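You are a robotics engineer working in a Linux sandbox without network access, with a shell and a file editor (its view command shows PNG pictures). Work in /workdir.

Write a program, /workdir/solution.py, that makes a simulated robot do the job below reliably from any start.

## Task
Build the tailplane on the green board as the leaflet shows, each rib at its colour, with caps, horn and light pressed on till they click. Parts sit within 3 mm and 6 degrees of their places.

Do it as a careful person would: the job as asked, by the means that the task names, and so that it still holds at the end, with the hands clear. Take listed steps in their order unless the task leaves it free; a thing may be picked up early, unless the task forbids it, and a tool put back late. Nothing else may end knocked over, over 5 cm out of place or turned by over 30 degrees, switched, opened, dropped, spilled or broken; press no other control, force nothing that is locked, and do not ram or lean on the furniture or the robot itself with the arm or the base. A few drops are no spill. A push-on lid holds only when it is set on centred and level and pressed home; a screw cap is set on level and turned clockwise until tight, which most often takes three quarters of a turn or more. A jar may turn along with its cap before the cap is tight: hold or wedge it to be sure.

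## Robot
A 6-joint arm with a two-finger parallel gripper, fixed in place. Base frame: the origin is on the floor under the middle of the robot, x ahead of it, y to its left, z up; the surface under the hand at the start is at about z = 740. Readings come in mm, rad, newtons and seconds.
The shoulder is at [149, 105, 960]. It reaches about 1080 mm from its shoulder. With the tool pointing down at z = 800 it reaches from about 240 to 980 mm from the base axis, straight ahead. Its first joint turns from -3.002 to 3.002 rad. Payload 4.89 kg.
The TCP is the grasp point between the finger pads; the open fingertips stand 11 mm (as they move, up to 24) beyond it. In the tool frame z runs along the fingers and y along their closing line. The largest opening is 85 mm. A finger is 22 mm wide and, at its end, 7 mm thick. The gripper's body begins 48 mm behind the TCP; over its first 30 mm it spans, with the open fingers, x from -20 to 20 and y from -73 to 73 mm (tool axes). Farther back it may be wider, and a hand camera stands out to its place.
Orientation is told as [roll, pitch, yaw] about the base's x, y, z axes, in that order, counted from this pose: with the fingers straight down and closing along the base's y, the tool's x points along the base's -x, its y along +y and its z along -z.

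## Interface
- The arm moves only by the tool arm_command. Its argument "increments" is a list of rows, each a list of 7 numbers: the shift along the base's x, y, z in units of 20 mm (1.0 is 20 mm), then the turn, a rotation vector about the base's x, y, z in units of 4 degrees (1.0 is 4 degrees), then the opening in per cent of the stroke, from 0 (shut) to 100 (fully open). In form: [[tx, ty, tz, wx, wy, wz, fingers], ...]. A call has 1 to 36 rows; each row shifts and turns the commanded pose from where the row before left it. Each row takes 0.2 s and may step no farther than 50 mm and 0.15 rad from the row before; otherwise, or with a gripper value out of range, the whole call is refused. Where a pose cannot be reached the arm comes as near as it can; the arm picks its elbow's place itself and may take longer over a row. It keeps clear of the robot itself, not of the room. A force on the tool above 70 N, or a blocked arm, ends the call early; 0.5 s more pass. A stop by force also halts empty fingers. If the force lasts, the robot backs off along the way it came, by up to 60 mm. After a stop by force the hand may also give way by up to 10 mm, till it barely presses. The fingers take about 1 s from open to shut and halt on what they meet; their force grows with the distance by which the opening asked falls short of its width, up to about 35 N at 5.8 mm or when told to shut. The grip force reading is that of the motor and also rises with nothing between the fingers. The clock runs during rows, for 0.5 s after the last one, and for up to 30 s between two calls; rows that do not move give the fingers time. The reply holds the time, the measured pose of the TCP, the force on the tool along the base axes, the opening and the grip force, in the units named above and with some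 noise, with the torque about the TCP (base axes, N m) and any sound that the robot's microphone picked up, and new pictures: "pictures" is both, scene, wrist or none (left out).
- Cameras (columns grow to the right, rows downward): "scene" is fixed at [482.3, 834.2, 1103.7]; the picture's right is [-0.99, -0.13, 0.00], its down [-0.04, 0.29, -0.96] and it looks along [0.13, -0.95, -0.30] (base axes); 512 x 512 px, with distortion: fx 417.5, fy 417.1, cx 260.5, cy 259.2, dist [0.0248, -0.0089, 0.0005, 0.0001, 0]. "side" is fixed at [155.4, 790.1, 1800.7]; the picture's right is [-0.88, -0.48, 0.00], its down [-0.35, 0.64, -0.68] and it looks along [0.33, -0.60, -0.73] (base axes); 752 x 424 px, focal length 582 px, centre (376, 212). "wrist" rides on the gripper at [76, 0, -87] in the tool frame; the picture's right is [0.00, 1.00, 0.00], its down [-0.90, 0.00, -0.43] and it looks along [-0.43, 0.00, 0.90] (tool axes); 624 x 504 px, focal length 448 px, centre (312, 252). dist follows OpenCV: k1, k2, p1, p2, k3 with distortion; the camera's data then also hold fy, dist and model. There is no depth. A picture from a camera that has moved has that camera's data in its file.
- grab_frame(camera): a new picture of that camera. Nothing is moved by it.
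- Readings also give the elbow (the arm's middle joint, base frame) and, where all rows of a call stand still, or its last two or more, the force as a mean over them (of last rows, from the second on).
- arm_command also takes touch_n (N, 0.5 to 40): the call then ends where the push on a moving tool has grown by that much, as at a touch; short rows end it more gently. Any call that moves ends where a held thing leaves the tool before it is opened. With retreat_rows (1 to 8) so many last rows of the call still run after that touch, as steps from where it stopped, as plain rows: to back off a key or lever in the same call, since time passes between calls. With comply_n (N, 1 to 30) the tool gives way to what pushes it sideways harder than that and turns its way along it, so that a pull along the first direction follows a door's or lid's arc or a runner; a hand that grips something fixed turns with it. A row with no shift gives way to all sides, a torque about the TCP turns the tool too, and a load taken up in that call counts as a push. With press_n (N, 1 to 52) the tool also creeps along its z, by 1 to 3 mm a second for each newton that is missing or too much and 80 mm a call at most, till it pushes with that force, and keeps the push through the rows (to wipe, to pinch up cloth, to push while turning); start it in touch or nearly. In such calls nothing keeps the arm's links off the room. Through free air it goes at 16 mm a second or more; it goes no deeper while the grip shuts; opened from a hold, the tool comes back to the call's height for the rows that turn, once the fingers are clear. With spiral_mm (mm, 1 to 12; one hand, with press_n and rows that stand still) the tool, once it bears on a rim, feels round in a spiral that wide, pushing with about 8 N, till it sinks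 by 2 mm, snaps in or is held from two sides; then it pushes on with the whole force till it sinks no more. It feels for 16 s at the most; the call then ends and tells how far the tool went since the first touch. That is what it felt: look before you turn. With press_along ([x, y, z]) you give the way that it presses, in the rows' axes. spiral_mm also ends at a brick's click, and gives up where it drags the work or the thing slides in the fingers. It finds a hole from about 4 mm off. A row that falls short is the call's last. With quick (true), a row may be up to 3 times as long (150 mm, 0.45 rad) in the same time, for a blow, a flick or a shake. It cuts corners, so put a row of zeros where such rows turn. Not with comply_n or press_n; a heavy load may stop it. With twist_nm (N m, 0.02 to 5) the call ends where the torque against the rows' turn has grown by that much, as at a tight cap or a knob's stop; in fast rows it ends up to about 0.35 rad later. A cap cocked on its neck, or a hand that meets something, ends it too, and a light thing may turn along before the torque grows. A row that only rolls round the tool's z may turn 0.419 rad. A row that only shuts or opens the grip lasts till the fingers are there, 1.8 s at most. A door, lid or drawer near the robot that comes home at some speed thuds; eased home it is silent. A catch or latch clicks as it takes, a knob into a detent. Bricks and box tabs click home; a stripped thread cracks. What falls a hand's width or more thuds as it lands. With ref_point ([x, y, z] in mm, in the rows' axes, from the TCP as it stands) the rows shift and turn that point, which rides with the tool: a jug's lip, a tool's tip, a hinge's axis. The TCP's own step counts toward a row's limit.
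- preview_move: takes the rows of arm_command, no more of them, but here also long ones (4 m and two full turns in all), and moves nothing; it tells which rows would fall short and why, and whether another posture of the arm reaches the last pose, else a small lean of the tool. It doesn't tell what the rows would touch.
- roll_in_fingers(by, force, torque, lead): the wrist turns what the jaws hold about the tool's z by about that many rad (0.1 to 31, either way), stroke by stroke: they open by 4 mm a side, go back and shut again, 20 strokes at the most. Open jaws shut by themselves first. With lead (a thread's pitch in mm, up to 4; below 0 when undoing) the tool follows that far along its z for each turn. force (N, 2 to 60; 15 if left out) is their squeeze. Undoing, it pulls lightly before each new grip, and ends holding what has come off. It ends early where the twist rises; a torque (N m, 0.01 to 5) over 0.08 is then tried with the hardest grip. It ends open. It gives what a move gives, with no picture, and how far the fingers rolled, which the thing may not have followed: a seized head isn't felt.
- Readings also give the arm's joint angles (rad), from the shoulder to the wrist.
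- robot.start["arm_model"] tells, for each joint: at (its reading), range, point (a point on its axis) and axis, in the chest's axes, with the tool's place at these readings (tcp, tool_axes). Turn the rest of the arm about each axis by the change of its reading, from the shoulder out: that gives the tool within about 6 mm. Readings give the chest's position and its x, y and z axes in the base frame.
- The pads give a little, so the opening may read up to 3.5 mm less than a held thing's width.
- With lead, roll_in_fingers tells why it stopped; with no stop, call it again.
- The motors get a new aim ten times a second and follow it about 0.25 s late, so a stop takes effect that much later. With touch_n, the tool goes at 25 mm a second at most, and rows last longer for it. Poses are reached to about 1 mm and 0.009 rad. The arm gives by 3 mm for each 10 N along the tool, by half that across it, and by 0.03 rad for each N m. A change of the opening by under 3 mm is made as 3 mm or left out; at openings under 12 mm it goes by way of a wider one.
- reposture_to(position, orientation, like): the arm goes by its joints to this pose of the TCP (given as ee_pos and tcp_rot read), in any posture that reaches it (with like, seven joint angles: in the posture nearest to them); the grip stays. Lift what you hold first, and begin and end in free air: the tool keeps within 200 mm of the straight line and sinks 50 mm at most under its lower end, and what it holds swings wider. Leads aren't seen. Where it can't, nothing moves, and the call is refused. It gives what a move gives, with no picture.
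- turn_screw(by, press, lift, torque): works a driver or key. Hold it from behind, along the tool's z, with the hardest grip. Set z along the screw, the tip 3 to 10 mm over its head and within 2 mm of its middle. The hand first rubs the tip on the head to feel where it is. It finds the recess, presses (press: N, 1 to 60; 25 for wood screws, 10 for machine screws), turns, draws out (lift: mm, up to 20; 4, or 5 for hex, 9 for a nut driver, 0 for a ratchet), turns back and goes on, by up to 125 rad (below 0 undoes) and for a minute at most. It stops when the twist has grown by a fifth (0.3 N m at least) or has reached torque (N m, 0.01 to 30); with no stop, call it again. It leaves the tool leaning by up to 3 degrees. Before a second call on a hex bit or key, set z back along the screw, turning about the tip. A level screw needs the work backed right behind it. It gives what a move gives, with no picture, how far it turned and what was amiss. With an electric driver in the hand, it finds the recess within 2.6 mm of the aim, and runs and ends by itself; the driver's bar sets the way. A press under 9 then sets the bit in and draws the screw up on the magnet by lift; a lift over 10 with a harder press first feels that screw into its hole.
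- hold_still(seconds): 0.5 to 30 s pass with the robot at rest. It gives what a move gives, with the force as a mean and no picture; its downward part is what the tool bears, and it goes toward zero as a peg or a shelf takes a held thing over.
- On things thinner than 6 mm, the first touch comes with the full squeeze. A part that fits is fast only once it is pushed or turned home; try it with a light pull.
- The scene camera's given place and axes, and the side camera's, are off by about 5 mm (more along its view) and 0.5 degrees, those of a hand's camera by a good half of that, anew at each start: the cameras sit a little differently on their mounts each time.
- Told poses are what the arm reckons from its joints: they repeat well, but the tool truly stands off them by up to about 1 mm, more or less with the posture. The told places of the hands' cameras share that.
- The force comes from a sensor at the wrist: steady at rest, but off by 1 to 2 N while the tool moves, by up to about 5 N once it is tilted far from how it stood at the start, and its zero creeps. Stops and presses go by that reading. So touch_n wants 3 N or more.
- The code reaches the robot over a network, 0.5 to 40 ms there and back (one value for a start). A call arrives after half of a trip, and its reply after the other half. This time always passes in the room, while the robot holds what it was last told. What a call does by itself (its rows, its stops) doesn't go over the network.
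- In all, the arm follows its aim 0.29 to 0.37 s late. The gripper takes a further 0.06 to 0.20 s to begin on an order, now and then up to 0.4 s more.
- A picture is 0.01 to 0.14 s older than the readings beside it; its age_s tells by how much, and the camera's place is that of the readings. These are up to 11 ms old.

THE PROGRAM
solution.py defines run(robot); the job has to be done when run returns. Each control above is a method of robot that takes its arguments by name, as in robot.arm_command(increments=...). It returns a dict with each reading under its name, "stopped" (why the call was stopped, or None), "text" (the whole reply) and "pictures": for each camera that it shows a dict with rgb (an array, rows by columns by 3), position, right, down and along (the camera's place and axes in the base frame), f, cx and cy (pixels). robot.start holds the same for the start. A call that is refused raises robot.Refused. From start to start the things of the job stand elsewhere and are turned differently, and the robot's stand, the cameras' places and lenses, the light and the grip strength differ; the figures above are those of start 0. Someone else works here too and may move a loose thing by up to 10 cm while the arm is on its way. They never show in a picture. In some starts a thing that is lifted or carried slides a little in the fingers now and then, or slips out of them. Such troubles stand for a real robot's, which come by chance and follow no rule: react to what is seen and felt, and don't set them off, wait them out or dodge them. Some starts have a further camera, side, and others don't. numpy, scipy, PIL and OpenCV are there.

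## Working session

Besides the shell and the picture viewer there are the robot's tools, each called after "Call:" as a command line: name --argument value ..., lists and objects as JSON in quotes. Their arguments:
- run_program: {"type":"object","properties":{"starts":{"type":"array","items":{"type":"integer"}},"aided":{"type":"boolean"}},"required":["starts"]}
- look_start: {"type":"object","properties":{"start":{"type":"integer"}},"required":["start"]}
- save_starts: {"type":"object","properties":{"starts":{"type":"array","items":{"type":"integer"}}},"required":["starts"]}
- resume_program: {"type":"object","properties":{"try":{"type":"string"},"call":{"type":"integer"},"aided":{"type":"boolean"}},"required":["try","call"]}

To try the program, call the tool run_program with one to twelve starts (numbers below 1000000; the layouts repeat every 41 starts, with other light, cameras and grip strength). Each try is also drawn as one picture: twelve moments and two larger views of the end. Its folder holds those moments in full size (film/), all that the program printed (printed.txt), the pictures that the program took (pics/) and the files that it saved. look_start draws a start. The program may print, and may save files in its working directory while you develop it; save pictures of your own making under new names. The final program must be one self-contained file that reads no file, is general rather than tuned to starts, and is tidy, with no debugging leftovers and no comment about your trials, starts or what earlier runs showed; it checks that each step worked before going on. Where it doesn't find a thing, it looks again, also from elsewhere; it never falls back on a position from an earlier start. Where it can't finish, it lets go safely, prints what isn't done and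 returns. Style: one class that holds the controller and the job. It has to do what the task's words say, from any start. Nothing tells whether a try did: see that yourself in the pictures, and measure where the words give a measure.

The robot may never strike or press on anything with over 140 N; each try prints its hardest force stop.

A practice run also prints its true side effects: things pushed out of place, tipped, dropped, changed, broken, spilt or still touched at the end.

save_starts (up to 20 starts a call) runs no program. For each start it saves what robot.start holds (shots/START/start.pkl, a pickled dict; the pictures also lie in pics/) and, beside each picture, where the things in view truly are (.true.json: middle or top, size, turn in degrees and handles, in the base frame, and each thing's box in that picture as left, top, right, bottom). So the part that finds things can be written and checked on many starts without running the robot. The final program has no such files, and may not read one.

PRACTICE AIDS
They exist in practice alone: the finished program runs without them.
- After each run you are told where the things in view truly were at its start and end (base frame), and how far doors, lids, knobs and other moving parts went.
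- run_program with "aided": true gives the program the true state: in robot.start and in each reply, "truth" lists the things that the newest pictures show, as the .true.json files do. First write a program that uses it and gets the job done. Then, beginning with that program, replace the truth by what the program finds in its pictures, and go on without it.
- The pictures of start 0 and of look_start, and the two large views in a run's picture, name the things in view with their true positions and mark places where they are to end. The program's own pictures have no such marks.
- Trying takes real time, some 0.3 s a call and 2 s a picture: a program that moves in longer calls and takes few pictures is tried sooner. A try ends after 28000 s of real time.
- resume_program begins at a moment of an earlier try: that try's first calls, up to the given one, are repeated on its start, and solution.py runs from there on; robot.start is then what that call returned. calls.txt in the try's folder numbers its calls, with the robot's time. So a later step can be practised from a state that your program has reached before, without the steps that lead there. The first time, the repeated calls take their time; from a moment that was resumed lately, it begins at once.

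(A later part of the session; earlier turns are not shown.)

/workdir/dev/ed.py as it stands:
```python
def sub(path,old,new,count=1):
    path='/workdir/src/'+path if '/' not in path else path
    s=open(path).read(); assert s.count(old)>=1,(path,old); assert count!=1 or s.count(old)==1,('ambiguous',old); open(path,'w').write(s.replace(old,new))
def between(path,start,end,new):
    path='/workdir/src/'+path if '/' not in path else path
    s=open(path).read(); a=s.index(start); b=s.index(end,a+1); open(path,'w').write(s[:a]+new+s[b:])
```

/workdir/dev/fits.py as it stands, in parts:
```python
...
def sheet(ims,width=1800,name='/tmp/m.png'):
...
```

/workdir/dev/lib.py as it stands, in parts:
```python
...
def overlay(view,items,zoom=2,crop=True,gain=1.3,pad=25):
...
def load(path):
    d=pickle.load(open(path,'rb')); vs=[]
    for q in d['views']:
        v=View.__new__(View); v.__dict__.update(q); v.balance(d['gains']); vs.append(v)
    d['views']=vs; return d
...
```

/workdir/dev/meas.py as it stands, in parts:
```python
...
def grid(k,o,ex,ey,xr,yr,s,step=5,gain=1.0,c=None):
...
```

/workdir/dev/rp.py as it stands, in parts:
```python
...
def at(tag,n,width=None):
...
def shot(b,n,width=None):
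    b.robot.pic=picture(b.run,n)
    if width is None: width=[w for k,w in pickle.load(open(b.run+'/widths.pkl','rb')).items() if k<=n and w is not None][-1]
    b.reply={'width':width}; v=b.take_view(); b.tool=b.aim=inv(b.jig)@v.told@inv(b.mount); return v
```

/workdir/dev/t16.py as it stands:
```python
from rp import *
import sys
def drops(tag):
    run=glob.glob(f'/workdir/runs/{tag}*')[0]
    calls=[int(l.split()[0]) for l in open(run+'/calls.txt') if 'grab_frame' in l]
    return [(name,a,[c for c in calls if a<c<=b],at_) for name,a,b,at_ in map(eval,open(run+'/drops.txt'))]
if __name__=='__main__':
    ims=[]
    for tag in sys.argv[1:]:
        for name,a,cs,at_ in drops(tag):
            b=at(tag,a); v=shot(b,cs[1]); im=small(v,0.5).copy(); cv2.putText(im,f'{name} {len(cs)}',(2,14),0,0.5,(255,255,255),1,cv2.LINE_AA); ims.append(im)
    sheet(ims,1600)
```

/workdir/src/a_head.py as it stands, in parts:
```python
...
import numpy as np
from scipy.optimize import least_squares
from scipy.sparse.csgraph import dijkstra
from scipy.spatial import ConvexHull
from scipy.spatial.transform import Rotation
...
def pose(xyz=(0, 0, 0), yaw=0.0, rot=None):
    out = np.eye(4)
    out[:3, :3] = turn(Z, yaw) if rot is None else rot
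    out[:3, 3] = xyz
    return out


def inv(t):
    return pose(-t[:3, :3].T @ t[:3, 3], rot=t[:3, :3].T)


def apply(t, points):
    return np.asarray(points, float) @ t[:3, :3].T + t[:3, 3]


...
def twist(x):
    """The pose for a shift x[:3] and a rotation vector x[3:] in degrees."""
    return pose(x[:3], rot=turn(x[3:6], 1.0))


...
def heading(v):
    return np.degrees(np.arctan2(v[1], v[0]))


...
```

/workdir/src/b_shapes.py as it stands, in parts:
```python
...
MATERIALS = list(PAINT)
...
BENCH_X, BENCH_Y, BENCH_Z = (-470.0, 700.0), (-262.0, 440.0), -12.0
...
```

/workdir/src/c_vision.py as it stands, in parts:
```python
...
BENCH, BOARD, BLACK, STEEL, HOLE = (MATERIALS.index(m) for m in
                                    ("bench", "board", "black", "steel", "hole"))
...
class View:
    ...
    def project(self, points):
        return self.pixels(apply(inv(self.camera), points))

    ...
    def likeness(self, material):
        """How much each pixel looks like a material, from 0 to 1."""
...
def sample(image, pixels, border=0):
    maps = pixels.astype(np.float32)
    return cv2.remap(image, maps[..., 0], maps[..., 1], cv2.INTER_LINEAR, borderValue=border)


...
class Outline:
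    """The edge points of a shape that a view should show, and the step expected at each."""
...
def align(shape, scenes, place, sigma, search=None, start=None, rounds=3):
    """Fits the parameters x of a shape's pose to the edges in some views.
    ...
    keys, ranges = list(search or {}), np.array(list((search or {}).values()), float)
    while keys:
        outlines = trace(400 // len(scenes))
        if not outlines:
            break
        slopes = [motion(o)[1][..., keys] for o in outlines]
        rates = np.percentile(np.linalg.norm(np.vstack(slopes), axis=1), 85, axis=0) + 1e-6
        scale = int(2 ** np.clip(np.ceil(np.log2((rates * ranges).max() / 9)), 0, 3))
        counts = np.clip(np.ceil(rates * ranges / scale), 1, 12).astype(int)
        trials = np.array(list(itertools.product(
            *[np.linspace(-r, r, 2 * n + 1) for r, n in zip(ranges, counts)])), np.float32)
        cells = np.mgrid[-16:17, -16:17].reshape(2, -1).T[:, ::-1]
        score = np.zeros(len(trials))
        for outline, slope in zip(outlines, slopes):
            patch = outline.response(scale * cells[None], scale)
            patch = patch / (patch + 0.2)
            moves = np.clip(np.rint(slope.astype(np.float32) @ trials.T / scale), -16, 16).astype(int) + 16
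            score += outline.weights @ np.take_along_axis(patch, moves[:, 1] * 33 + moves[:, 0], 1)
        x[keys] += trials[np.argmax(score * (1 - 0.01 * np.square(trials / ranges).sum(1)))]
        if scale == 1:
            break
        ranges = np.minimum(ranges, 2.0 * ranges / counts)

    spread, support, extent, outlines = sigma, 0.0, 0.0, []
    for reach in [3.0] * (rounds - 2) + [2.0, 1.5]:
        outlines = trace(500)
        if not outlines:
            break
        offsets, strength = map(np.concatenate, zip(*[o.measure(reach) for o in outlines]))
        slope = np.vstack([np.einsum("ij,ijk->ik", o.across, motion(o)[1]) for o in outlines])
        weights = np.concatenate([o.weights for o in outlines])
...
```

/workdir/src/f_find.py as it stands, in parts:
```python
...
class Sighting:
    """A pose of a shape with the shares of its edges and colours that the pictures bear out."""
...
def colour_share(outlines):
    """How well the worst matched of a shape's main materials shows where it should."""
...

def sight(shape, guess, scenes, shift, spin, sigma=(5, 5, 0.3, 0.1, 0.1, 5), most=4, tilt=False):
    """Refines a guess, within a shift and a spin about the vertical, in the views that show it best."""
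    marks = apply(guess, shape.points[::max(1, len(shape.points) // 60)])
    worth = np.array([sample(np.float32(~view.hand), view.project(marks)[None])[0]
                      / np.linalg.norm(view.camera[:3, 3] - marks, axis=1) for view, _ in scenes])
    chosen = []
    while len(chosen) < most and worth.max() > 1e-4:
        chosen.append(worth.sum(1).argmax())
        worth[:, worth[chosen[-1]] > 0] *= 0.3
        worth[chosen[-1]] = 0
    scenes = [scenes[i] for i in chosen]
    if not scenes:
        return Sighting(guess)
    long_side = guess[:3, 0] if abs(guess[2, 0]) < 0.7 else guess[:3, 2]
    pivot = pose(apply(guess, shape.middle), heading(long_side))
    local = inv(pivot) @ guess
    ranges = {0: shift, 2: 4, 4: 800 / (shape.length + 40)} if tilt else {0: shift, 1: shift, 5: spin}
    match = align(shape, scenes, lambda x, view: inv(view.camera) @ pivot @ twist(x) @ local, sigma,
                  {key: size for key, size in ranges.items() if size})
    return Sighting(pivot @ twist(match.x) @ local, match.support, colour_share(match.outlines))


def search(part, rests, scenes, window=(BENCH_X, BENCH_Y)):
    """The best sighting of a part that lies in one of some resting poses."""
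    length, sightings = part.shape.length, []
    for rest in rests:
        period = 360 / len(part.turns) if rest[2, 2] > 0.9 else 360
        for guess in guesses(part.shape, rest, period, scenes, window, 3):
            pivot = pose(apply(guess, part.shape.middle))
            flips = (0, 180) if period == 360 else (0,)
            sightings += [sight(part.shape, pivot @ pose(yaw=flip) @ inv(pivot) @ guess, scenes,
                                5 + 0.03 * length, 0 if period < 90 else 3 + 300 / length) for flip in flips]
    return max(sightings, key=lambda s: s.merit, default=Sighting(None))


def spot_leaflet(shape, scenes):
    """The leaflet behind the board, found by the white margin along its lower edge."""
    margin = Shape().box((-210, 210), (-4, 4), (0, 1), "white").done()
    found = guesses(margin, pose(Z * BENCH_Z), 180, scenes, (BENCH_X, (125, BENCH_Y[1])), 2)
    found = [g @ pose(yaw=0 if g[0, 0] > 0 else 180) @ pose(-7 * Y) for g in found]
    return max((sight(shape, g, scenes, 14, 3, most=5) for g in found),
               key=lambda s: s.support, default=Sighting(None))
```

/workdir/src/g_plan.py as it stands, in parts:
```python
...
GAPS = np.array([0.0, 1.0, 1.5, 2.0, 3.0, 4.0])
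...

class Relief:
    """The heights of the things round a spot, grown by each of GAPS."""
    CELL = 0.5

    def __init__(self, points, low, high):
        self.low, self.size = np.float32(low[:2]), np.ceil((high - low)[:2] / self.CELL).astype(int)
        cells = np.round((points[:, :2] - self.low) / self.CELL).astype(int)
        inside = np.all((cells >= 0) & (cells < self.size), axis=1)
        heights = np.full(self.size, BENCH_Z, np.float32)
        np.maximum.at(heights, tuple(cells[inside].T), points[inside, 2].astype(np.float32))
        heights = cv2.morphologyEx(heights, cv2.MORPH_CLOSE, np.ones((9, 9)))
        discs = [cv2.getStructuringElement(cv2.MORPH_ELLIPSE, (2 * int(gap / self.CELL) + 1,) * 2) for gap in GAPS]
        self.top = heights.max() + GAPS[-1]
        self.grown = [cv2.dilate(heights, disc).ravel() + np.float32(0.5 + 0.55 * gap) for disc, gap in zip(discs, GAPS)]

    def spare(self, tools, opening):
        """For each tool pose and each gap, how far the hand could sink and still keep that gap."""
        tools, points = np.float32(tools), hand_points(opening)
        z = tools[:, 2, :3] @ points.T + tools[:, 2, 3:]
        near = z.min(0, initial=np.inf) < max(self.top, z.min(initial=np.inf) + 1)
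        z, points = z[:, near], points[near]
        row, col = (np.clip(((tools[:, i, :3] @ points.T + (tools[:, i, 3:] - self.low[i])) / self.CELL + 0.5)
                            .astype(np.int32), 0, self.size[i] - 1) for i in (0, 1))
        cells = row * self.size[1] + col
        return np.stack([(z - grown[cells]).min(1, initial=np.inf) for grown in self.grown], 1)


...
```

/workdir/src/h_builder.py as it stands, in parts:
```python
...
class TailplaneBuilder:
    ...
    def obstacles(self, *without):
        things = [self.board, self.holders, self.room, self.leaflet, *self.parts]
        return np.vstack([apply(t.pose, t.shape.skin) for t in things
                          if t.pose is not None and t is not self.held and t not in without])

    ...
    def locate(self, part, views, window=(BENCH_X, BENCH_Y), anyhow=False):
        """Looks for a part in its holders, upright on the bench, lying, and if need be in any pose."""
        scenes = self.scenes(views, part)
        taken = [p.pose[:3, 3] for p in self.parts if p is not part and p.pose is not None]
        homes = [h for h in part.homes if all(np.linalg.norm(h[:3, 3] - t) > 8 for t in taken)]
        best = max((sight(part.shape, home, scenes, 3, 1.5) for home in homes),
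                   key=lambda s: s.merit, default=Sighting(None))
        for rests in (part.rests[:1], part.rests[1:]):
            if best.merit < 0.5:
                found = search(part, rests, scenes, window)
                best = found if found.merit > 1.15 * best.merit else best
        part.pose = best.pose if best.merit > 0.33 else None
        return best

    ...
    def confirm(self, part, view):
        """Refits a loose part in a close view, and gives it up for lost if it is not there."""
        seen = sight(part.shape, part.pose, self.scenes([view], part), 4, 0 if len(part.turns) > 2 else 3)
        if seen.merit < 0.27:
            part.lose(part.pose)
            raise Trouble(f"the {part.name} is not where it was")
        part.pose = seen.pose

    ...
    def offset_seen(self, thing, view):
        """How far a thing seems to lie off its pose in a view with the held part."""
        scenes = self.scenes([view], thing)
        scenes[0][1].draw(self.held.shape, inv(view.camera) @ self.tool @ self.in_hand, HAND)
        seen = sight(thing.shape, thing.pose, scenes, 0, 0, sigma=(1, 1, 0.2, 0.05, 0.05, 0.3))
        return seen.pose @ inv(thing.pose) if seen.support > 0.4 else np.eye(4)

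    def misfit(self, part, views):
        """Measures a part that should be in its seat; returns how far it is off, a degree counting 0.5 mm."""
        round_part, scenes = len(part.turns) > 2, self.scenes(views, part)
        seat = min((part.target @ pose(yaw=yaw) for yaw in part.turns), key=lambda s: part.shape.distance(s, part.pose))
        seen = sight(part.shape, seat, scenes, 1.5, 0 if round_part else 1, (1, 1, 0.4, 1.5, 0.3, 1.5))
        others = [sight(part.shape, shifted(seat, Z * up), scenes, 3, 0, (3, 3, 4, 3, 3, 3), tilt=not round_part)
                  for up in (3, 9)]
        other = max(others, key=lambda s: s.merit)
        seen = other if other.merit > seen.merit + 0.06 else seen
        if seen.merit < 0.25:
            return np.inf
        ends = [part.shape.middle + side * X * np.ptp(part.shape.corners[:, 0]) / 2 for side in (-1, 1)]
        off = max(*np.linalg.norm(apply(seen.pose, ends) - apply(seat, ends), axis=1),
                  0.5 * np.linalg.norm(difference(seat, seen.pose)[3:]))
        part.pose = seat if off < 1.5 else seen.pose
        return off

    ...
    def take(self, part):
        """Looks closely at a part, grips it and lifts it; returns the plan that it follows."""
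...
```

View /tmp/m.png

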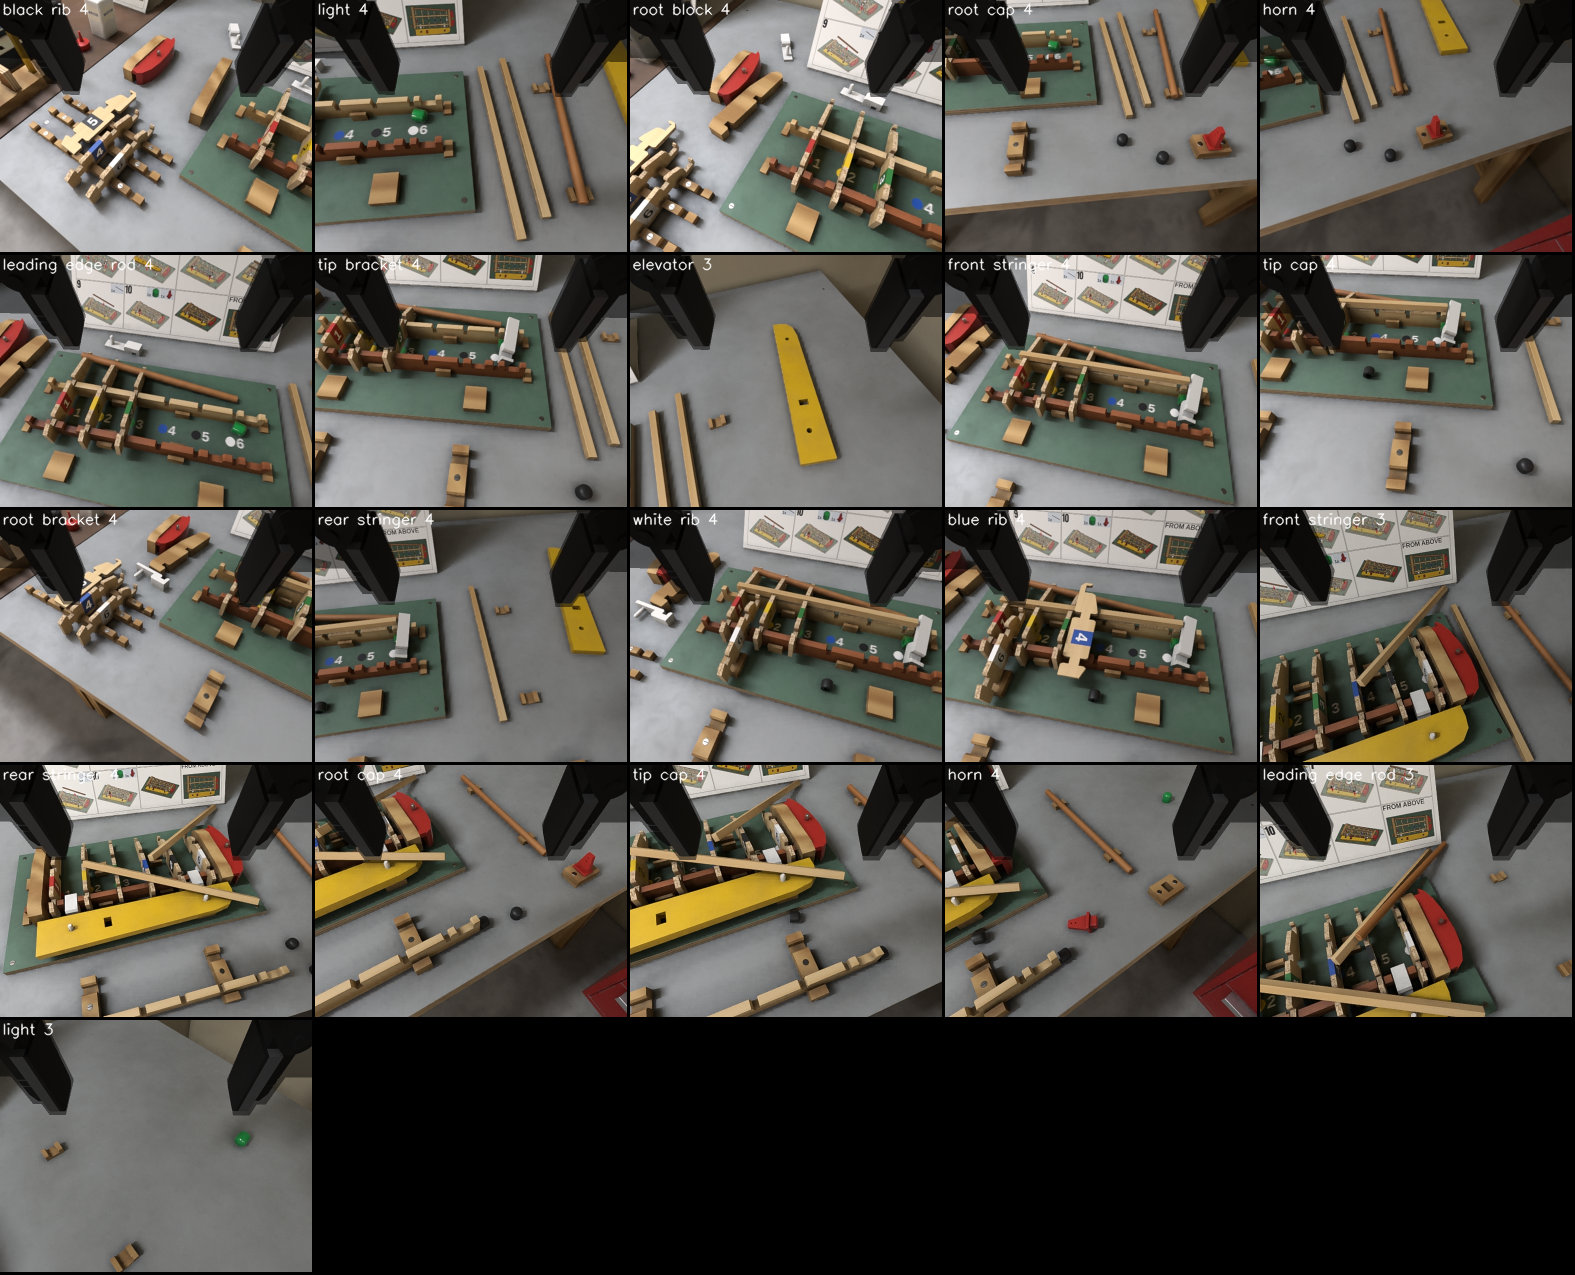

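```bash
cd /workdir/dev; python - <<'EOF'
from ed import *
sub('a_head.py','from scipy.optimize import','from scipy.ndimage import gaussian_filter\nfrom scipy.optimize import')
sub('a_head.py','import ConvexHull','import ConvexHull, KDTree')
sub('c_vision.py','''        counts = np.clip(np.ceil(rates * ranges / scale), 1, 12).astype(int)
        trials = np.array(list(itertools.product(
            *[np.linspace(-r, r, 2 * n + 1) for r, n in zip(ranges, counts)])), np.float32)
''','''        counts = np.clip(np.ceil(rates * ranges / scale), 1, 12).astype(int)
        trials = np.array(list(itertools.product(
            *[np.linspace(-r, r, 2 * n + 1) for r, n in zip(ranges, counts if len(keys) < 4 else [2] * 6)])), np.float32)
''')
sub('c_vision.py','''        if scale == 1:
            break
        ranges = np.minimum(ranges, 2.0 * ranges / counts)
''','''        if scale == 1 and (len(keys) < 4 or counts.max() < 3):
            break
        ranges = np.minimum(ranges, 2.0 * ranges / counts) if len(keys) < 4 else 0.55 * ranges
''')
between('f_find.py','def sight(','def search(','''def sight(shape, guess, scenes, ranges, sigma=(5, 5, 0.3, 0.1, 0.1, 5), most=4):
    """Refines a guess in the views that show it best.

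    ranges and sigma go with shifts along, across and up, and turns about these three.
    """
    marks = apply(guess, shape.points[::max(1, len(shape.points) // 60)])
    worth = np.array([sample(np.float32(~view.hand), view.project(marks)[None])[0]
                      / np.linalg.norm(view.camera[:3, 3] - marks, axis=1) for view, _ in scenes])
    chosen = []
    while len(chosen) < most and worth.max(initial=0) > 1e-4:
        chosen.append(worth.sum(1).argmax())
        worth[:, worth[chosen[-1]] > 0] *= 0.3
        worth[chosen[-1]] = 0
    scenes = [scenes[i] for i in chosen]
    if not scenes:
        return Sighting(guess)
    long_side = guess[:3, 0] if abs(guess[2, 0]) < 0.7 else guess[:3, 2]
    pivot = pose(apply(guess, shape.middle), heading(long_side))
    local = inv(pivot) @ guess
    match = align(shape, scenes, lambda x, view: inv(view.camera) @ pivot @ twist(x) @ local, sigma,
                  {key: size for key, size in enumerate(ranges) if size})
    return Sighting(pivot @ twist(match.x) @ local, match.support, colour_share(match.outlines))


def level(shift, spin):
    """The ranges for a sighting that keeps its height and its tilt."""
    return shift, shift, 0, 0, 0, spin


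''')
sub('f_find.py','''                                5 + 0.03 * length, 0 if period < 90 else 3 + 300 / length) for flip in flips]''','''                                level(5 + 0.03 * length, 0 if period < 90 else 3 + 300 / length)) for flip in flips]''')
sub('f_find.py','sight(shape, g, scenes, 14, 3, most=5)','sight(shape, g, scenes, level(14, 3), most=5)')
sub('h_builder.py','sight(part.shape, home, scenes, 3, 1.5)','sight(part.shape, home, scenes, level(3, 1.5))')
sub('h_builder.py','part), 4, 0 if len(part.turns) > 2 else 3)','part), level(4, 0 if len(part.turns) > 2 else 3))')
sub('h_builder.py','scenes, 0, 0, sigma=','scenes, (), sigma=')
sub('h_builder.py','scenes, 1.5, 0 if round_part else 1, (1, 1','scenes, level(1.5, 1), (1, 1')
sub('h_builder.py','''scenes, 3, 0, (3, 3, 4, 3, 3, 3), tilt=not round_part)
''','''scenes, (3, 0, 4, 0, 800 / (part.shape.length + 40)), (3, 3, 4, 3, 3, 3))
''')
sub('h_builder.py','round_part, scenes = len(part.turns) > 2, self.scenes(views, part)','scenes = self.scenes(views, part)')
sub('f_find.py','def spot_leaflet(','''def novelty(shape, scenes, low, size, cell):
    """A grid that is high where the views agree on a shape's colours that nothing known explains."""
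    materials = {face[2] for face in shape.faces} - {STEEL, HOLE}
    points = np.float32(low + cell * np.indices(size).reshape(3, size[0], -1).transpose(1, 2, 0))
    total, views = np.zeros((2, *points.shape[:2]), np.float32)
    for view, canvas in scenes:
        likes = [(view.likeness(MATERIALS[m]), np.uint8(canvas.material == m)) for m in materials]
        like = np.max([cv2.dilate(like, np.ones((3, 3))) for like, _ in likes], 0)
        new = np.max([cv2.dilate(like * (1 - cv2.dilate(known, np.ones((7, 7)))), np.ones((5, 5)))
                      for like, known in likes], 0)
        camera = np.float32(inv(view.camera))
        local = points @ camera[:3, :3].T + camera[:3, 3]
        pixels = view.pixels(local)
        nearness = sample(np.where(view.hand, np.float32(1), canvas.nearness), pixels, 1)
        seen = (nearness * (local[..., 2] - 3) < 1) & (local[..., 2] > 20)
        total += seen * sample(np.float32(0.8 * new + 1.4 * np.minimum(1.5 * like, 1) - 1.2), pixels)
        views += seen
    return (total / (views + 1)).reshape(size)


def hunt(shape, scenes, points, window):
    """The best sighting of a shape that has fallen on to some points, in whatever pose.

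    Poses are let down till they touch, and those that best fill the novelty grid are varied further.
    """
    rng, cell = np.random.default_rng(0), 2.0 if shape.length < 100 else 3.0
    low, high = np.array([*window, (BENCH_Z, 100)], float).T
    size = np.ceil((high - low) / cell).astype(int)
    fine = novelty(shape, scenes, low, size, cell)
    coarse = gaussian_filter(np.maximum(fine, 0), 5 / cell)
    seeds = low + cell * np.argwhere((coarse > 0.4 * coarse.max()) & (fine > 0.2))
    if not len(seeds):
        return Sighting(None)
    floor = cv2.erode(height_map(points, low, high), np.ones((5, 5)))
    marks = np.float32(rng.permutation(shape.points - shape.middle)[:int(80 + 0.6 * shape.length)])
    levers = np.sqrt(np.square(marks).mean(0).sum() - np.square(marks).mean(0))

    def let_down(rots, spots, grid):
        x, y, z = np.moveaxis(np.float32(rots.as_matrix()) @ marks.T, 1, 0)
        x, y = x + np.float32(spots[:, :1] - low[0]), y + np.float32(spots[:, 1:2] - low[1])
        under = floor.take(np.ravel_multi_index([np.int32(a / RELIEF_CELL) for a in (x, y)], floor.shape, "clip"))
        heights = (under - z).max(1)
        cells = [np.int32(a / cell + 0.5) for a in (x, y, z + heights[:, None] - BENCH_Z)]
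        return np.c_[spots[:, :2], heights], grid.take(np.ravel_multi_index(cells, size, "clip")).mean(1) - 0.003 * heights

    count = 30000
    rolls = np.where(rng.random(count) < 0.5, rng.uniform(0, 360, count), 90 * rng.integers(4, size=count))
    pitches = rng.normal(0, 2500 / shape.length, count) * rng.random(count)
    rots = Rotation.from_euler("xyz", np.c_[rolls, pitches, rng.uniform(0, 360, count)], degrees=True)
    spots = rng.choice(seeds, count) + rots.apply(X) * rng.normal(0, 0.15 * shape.length, (count, 1))
    for sharpness in np.linspace(0, 1, 16):
        spots, scores = let_down(rots, spots, np.float32(sharpness * fine + 2 * (1 - sharpness) * coarse))
        order = np.argsort(-scores)
        kinds = np.c_[spots[:, :2] / (10 + 0.1 * shape.length), 1.5 * rots.as_matrix().reshape(-1, 9)]
        best = order[np.sort(np.unique(np.round(kinds[order]), axis=0, return_index=True)[1])[:200]]
        found = [pose(spots[i], rot=rots[i].as_matrix()) @ pose(-shape.middle) for i in best]
        parents = np.repeat(best, 40)
        steps = np.exp(rng.uniform(-1, 2.5, (len(parents), 1))) * (np.arange(len(parents)) % 40 > 0)[:, None]
        flips = np.pi * np.eye(3)[rng.integers(3, size=len(parents))] * (rng.random(steps.shape) < 0.1) * (steps > 0)
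        swings = 0.5 * steps / levers * rng.normal(size=flips.shape)
        rots = rots[parents] * Rotation.from_rotvec(flips) * Rotation.from_rotvec(swings)
        spots = spots[parents] + 0.7 * steps * rng.normal(size=flips.shape)
    distinct = []
    for guess in found:
        if len(distinct) < 8 and all(np.percentile(tree.query(apply(guess, marks + shape.middle))[0], 92) > 2.2
                                     for _, tree in distinct):
            distinct.append((guess, KDTree(apply(guess, shape.skin))))
    swing = np.minimum(np.degrees(2.5 / levers), 15)
    return max((sight(shape, guess, scenes, (3, 3, 3, swing[0], *[min(swing[1:])] * 2), (3, 3, 2, 8, 4, 6))
                for guess, _ in distinct), key=lambda s: s.merit)


def spot_leaflet(''')
between('g_plan.py','class Relief:','    def spare(','''class Relief:
    """The heights of the things round a spot, grown by each of GAPS."""

    def __init__(self, points, low, high):
        heights = height_map(points, low, high)
        self.low, self.size, self.top = np.float32(low), heights.shape, heights.max() + GAPS[-1]
        discs = [cv2.getStructuringElement(cv2.MORPH_ELLIPSE, (2 * int(gap / RELIEF_CELL) + 1,) * 2) for gap in GAPS]
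        self.grown = [cv2.dilate(heights, disc).ravel() + np.float32(0.5 + 0.55 * gap) for disc, gap in zip(discs, GAPS)]

''')
sub('g_plan.py','/ self.CELL + 0.5)','/ RELIEF_CELL + 0.5)')
sub('f_find.py','def novelty(','''RELIEF_CELL = 0.5


def height_map(points, low, high):
    """The height of the bench, or of the points on it, in a grid between two corners."""
    size = np.ceil((high - low)[:2] / RELIEF_CELL).astype(int)
    cells = np.round((points - low)[:, :2] / RELIEF_CELL).astype(int)
    inside = np.all((cells >= 0) & (cells < size), axis=1)
    heights = np.full(size, BENCH_Z, np.float32)
    np.maximum.at(heights, tuple(cells[inside].T), points[inside, 2].astype(np.float32))
    return cv2.morphologyEx(heights, cv2.MORPH_CLOSE, np.ones((9, 9)))


def novelty(''')
EOF
cat > t17.py <<'EOF'
from t16 import *
import re
def outl(b,p,q,vs):
    return [overlay(v,[Outline(v,p.shape,inv(v.camera)@q,c)],zoom=1.5 if p.shape.length<200 else 1,pad=20) for v,c in b.scenes(vs,p)]
pat=sys.argv[1]; ims=[]
for tag in sys.argv[2:]:
    cf=f'/workdir/dev/hunt_{tag}.pkl'; known=pickle.load(open(cf,'rb')) if os.path.exists(cf) else {}
    done=[]
    for name,a,cs,at_ in drops(tag):
        b=at(tag,a); p=b.P[name]
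        for k in done:
            if known.get(k) is not None: b.P[k].pose=known[k]
        done.append(name)
        if not re.search(pat,name): continue
        vs=[shot(b,c) for c in cs]; t0=time.time(); r=130+0.5*p.shape.length
        w=((max(at_[0]-r,BENCH_X[0]),at_[0]+r),(max(at_[1]-r,BENCH_Y[0]),at_[1]+r))
        s=hunt(p.shape,b.scenes(vs,p),b.obstacles(p),w); known[name]=s.pose if s.merit>0.3 else None
        if s.pose is None: print(tag,name,'NONE'); continue
        print('%s %-17s sup %.2f col %.2f'%(tag[4:],name,s.support,s.colour),apply(s.pose,p.shape.middle).round(),'up',s.pose[2,:3].round(2),'%.0fs'%(time.time()-t0),flush=True)
        o=[i for i in outl(b,p,s.pose,vs) if i.size<600000][:2]
        if o: cv2.putText(o[0],name,(2,14),0,0.45,(255,255,255),1,cv2.LINE_AA)
        ims+=o
        pickle.dump(known,open(cf,'wb'))
sheet(ims,1600,'/tmp/m_%s.png'%sys.argv[2])
EOF
(python t17.py . 015_start10 > /tmp/a.txt 2>&1 &  python t17.py . 015_start9 > /tmp/b.txt 2>&1; wait); cat /tmp/a.txt /tmp/b.txt
```

```text
start10 black rib         sup 0.01 col 0.04 [-288.  -38.   -9.] up [ 0.02  1.   -0.01] 9s
start10 light             sup 0.54 col 1.00 [138.  19.  10.] up [ 0.92  0.09 -0.38] 6s
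start10 root block        sup 0.77 col 1.00 [-262.   65.    0.] up [-0.   -1.    0.04] 8s
start10 root cap          sup 0.90 col 1.00 [ 234. -189.   -4.] up [-0.   -0.03  1.  ] 3s
start10 horn              sup 0.27 col 1.00 [ 353. -208.   13.] up [-0.86 -0.38 -0.33] 8s
start10 leading edge rod  sup 0.71 col 1.00 [-1. 86. 15.] up [-0.05  0.97  0.23] 10s
start10 tip bracket       sup 0.56 col 0.81 [146.  18.  16.] up [-0.25  0.27 -0.93] 13s
start10 elevator          sup 0.74 col 1.00 [487. 102.  -3.] up [-0.01 -0.05  1.  ] 9s
start10 front stringer    sup 0.60 col 1.00 [-0. 38. 38.] up [ 0.01 -0.15 -0.99] 11s
start10 tip cap           sup 0.09 col 1.00 [ 13. -20.  10.] up [0.32 0.85 0.41] 6s
start10 root bracket      sup 0.30 col 0.91 [-276.  -30.    8.] up [-0.1  -0.37  0.92] 9s
start10 rear stringer     sup 0.69 col 1.00 [283.   6.  -7.] up [-0.   -1.   -0.06] 9s
start10 white rib         sup 0.59 col 0.84 [-99. -48.  35.] up [0.12 0.01 0.99] 9s
start10 blue rib          sup 0.50 col 1.00 [ 0.  5. 41.] up [0.17 0.99 0.01] 9s
start9 red rib           sup 0.69 col 1.00 [-142.   -6.    4.] up [-0.    1.    0.02] 9s
start9 tip bracket       sup 0.87 col 1.00 [107. -45.  20.] up [-0.17 -0.03  0.98] 8s
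start9 root cap          sup 0.28 col 1.00 [-231. -196.   -2.] up [-0.18  0.45 -0.87] 6s
start9 elevator          sup 0.79 col 1.00 [ 84. -15.  20.] up [-0.05  0.01  1.  ] 10s
start9 root block        sup 0.83 col 1.00 [-391.  134.   -2.] up [0. 1. 0.] 9s
start9 horn              sup 0.82 col 1.00 [ 181. -223.   -2.] up [-0.97  0.01 -0.25] 8s
start9 green rib         sup 0.79 col 1.00 [-397. -110.   19.] up [0.   0.01 1.  ] 9s
start9 light             sup 0.78 col 1.00 [200. -27.   9.] up [ 0.75  0.64 -0.18] 6s
start9 tip block         sup 0.41 col 1.00 [13. 64. 25.] up [ 0.02 -1.   -0.04] 10s
start9 hinge spar        sup 0.74 col 1.00 [ -6. -13.  25.] up [-0.09  0.97 -0.24] 10s
start9 root bracket      sup 0.34 col 0.86 [-254.  108.    6.] up [-0.09  0.06  0.99] 8s
start9 main spar         sup 0.47 col 1.00 [ 2.  0. 38.] up [ 0.08 -0.62  0.78] 11s
start9 leading edge rod  sup 0.80 col 1.00 [375. -21.  -6.] up [0.   0.82 0.57] 10s
start9 front stringer    sup 0.75 col 1.00 [276.  26.  -6.] up [-0.   -0.02 -1.  ] 9s
start9 rear stringer     sup 0.55 col 1.00 [ 37. -38.  32.] up [0.   1.   0.02] 5s
```

View /tmp/m_015_start10.png

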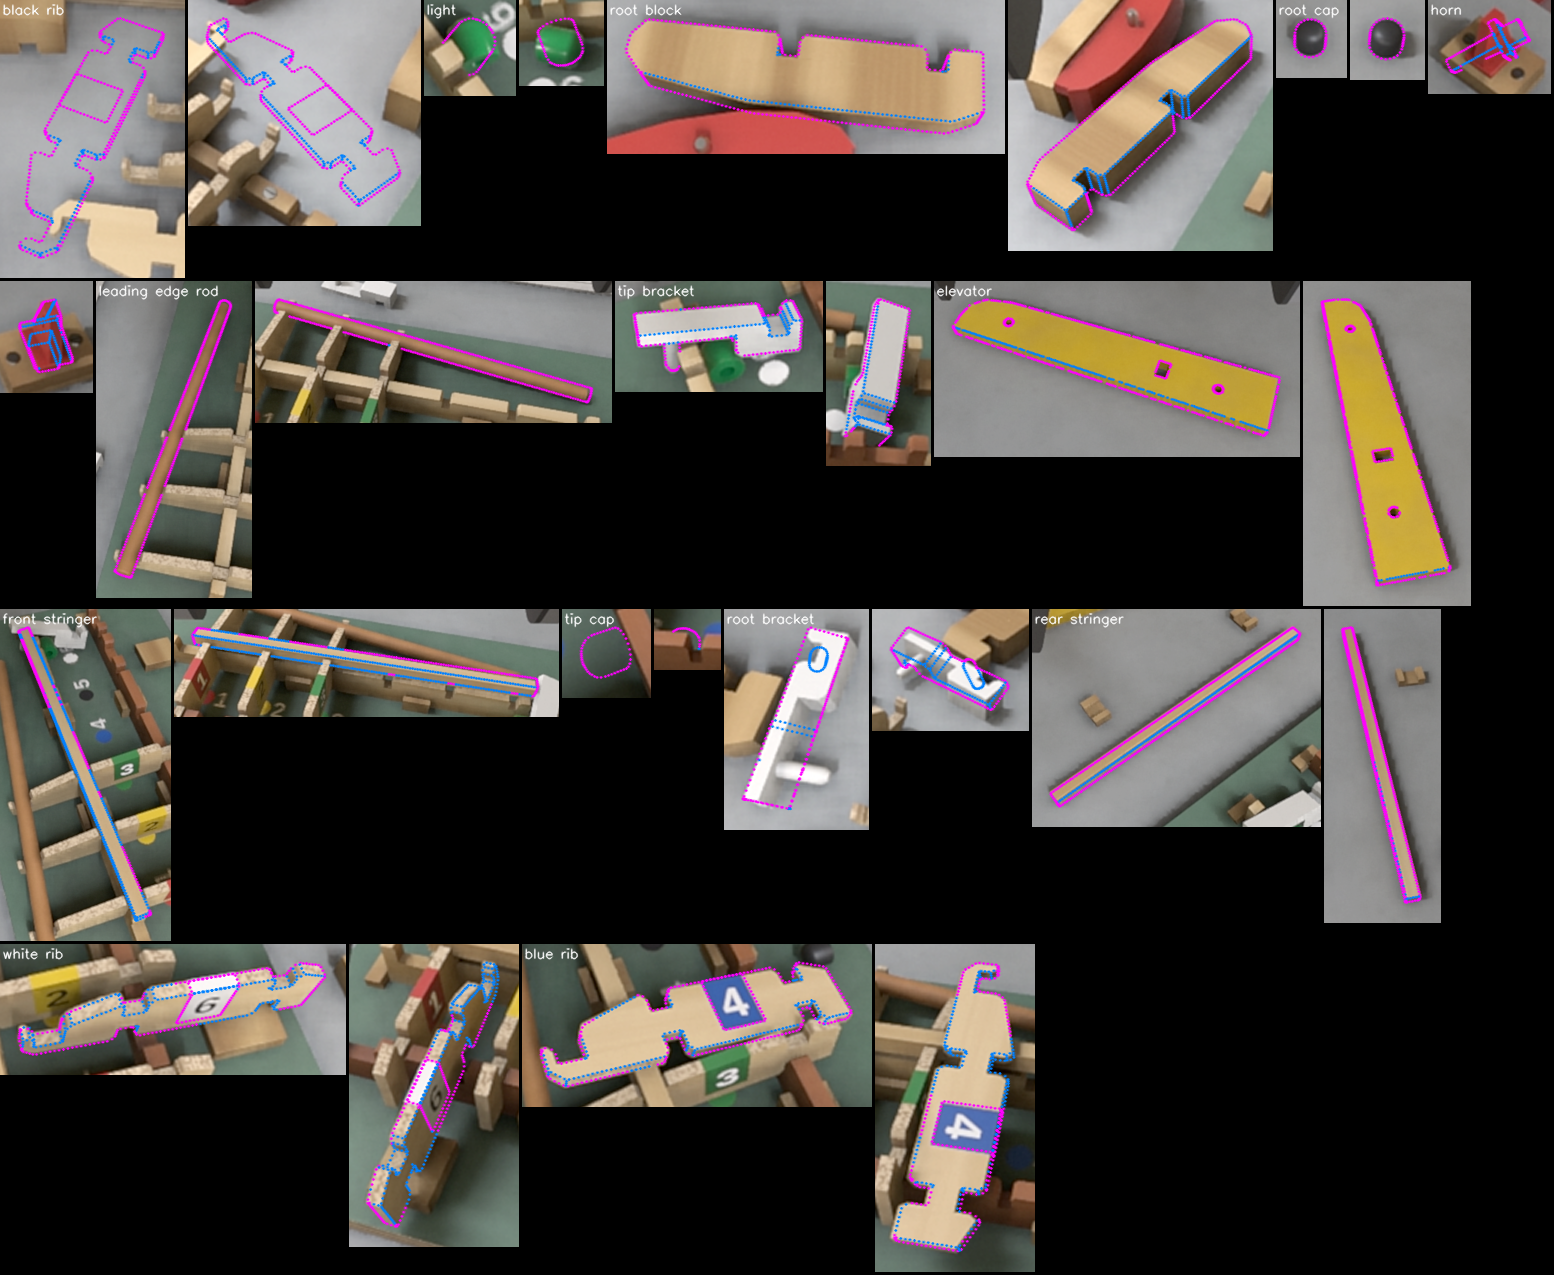

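```bash
cd /workdir && ls -la src dev runs | head -100 && wc -l src/*.py && cat mk.sh
```

```text
dev:
total 180
drwxr-xr-x 2 agent agent 4096 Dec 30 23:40 .
drwxr-xr-x 9 agent agent 4096 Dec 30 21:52 ..
-rw-r--r-- 1 agent agent 2809 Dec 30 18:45 base.py
-rw-r--r-- 1 agent agent 2113 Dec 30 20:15 cal0.py
-rw-r--r-- 1 agent agent 5840 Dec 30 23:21 dbg.py
-rw-r--r-- 1 agent agent 3482 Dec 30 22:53 det0.pkl
-rw-r--r-- 1 agent agent 3482 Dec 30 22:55 det1.pkl
-rw-r--r-- 1 agent agent 3482 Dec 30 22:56 det8.pkl
-rw-r--r-- 1 agent agent  503 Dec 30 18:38 e1.py
-rw-r--r-- 1 agent agent 1446 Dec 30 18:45 e2.py
-rw-r--r-- 1 agent agent 1417 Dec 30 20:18 e3.py
-rw-r--r-- 1 agent agent 1369 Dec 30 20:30 e4.py
-rw-r--r-- 1 agent agent  924 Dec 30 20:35 e5.py
-rw-r--r-- 1 agent agent  685 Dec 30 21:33 e6.py
-rw-r--r-- 1 agent agent  954 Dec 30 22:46 e7.py
-rw-r--r-- 1 agent agent 1699 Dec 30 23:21 e8.py
-rw-r--r-- 1 agent agent  438 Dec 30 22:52 ed.py
-rw-r--r-- 1 agent agent  806 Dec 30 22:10 fits.py
-rw-r--r-- 1 agent agent  176 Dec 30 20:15 h0.npy
-rw-r--r-- 1 agent agent 1902 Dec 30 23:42 hunt_015_start10.pkl
-rw-r--r-- 1 agent agent 2553 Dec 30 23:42 hunt_015_start9.pkl
-rw-r--r-- 1 agent agent 1598 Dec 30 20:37 lib.py
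-rw-r--r-- 1 agent agent 1161 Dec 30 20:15 meas.py
-rw-r--r-- 1 agent agent  812 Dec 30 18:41 rect.py
-rw-r--r-- 1 agent agent 1530 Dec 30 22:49 rp.py
-rw-r--r-- 1 agent agent 1273 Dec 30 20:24 t1.py
-rw-r--r-- 1 agent agent  939 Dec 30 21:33 t10.py
-rw-r--r-- 1 agent agent 1460 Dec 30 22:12 t11.py
-rw-r--r-- 1 agent agent  725 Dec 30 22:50 t12.py
-rw-r--r-- 1 agent agent  489 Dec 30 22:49 t13.py
-rw-r--r-- 1 agent agent  515 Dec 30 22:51 t14.py
-rw-r--r-- 1 agent agent  197 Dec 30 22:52 t15.py
-rw-r--r-- 1 agent agent  566 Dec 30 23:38 t16.py
-rw-r--r-- 1 agent agent 1314 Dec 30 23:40 t17.py
-rw-r--r-- 1 agent agent  469 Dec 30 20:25 t2.py
-rw-r--r-- 1 agent agent  603 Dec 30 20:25 t3.py
-rw-r--r-- 1 agent agent 1051 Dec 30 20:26 t4.py
-rw-r--r-- 1 agent agent 3195 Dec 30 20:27 t5.py
-rw-r--r-- 1 agent agent  548 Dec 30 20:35 t6.py
-rw-r--r-- 1 agent agent 1453 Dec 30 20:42 t7.py
-rw-r--r-- 1 agent agent  999 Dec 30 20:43 t8.py
-rw-r--r-- 1 agent agent 1650 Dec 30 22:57 t9.py
-rw-r--r-- 1 agent agent 1829 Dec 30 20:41 tp.py
-rw-r--r-- 1 agent agent 1508 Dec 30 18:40 truth.py

runs:
total 88
drwxr-xr-x 22 agent agent 4096 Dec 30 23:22 .
drwxr-xr-x  9 agent agent 4096 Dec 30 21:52 ..
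drwxr-xr-x  4 agent agent 4096 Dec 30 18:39 003_start0
drwxr-xr-x  4 agent agent 4096 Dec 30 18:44 004_start0
drwxr-xr-x  4 agent agent 4096 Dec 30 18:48 005_start0
drwxr-xr-x  4 agent agent 4096 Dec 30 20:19 006_start2
drwxr-xr-x  4 agent agent 4096 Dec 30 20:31 007_start0
drwxr-xr-x  4 agent agent 4096 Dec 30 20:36 008_start0
drwxr-xr-x  4 agent agent 4096 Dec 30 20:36 008_start1
drwxr-xr-x  4 agent agent 4096 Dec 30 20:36 008_start8
drwxr-xr-x  4 agent agent 4096 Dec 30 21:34 009_start0
drwxr-xr-x  5 agent agent 4096 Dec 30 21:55 010_start1
drwxr-xr-x  5 agent agent 4096 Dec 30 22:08 011_start1
drwxr-xr-x  5 agent agent 4096 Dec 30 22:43 012_start0
drwxr-xr-x  5 agent agent 4096 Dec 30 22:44 012_start2
drwxr-xr-x  4 agent agent 4096 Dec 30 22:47 013_start0
drwxr-xr-x  5 agent agent 4096 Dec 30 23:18 014_start0
drwxr-xr-x  5 agent agent 4096 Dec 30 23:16 014_start2
drwxr-xr-x  5 agent agent 4096 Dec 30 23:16 014_start8
drwxr-xr-x  5 agent agent 4096 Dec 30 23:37 015_start10
drwxr-xr-x  5 agent agent 4096 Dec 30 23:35 015_start4
drwxr-xr-x  5 agent agent 4096 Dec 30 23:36 015_start9

src:
total 116
drwxr-xr-x 2 agent agent  4096 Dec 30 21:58 .
drwxr-xr-x 9 agent agent  4096 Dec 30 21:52 ..
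-rw-r--r-- 1 agent agent  2757 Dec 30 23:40 a_head.py
-rw-r--r-- 1 agent agent 11779 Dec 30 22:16 b_shapes.py
-rw-r--r-- 1 agent agent 15941 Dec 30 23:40 c_vision.py
-rw-r--r-- 1 agent agent  5954 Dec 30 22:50 d_arm.py
-rw-r--r-- 1 agent agent 10171 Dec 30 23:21 e_parts.py
-rw-r--r-- 1 agent agent 13335 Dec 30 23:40 f_find.py
-rw-r--r-- 1 agent agent  9500 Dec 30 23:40 g_plan.py
-rw-r--r-- 1 agent agent 28376 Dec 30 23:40 h_builder.py
   95 src/a_head.py
  250 src/b_shapes.py
  302 src/c_vision.py
  132 src/d_arm.py
  183 src/e_parts.py
  246 src/f_find.py
  179 src/g_plan.py
  561 src/h_builder.py
 1948 total
#!/bin/bash
# mk.sh [extra dev files]: assembles solution.py
cd /workdir && cat src/*.py "$@" > solution.py && python -m py_compile solution.py && python -m pyflakes solution.py 2>/dev/null | head
```

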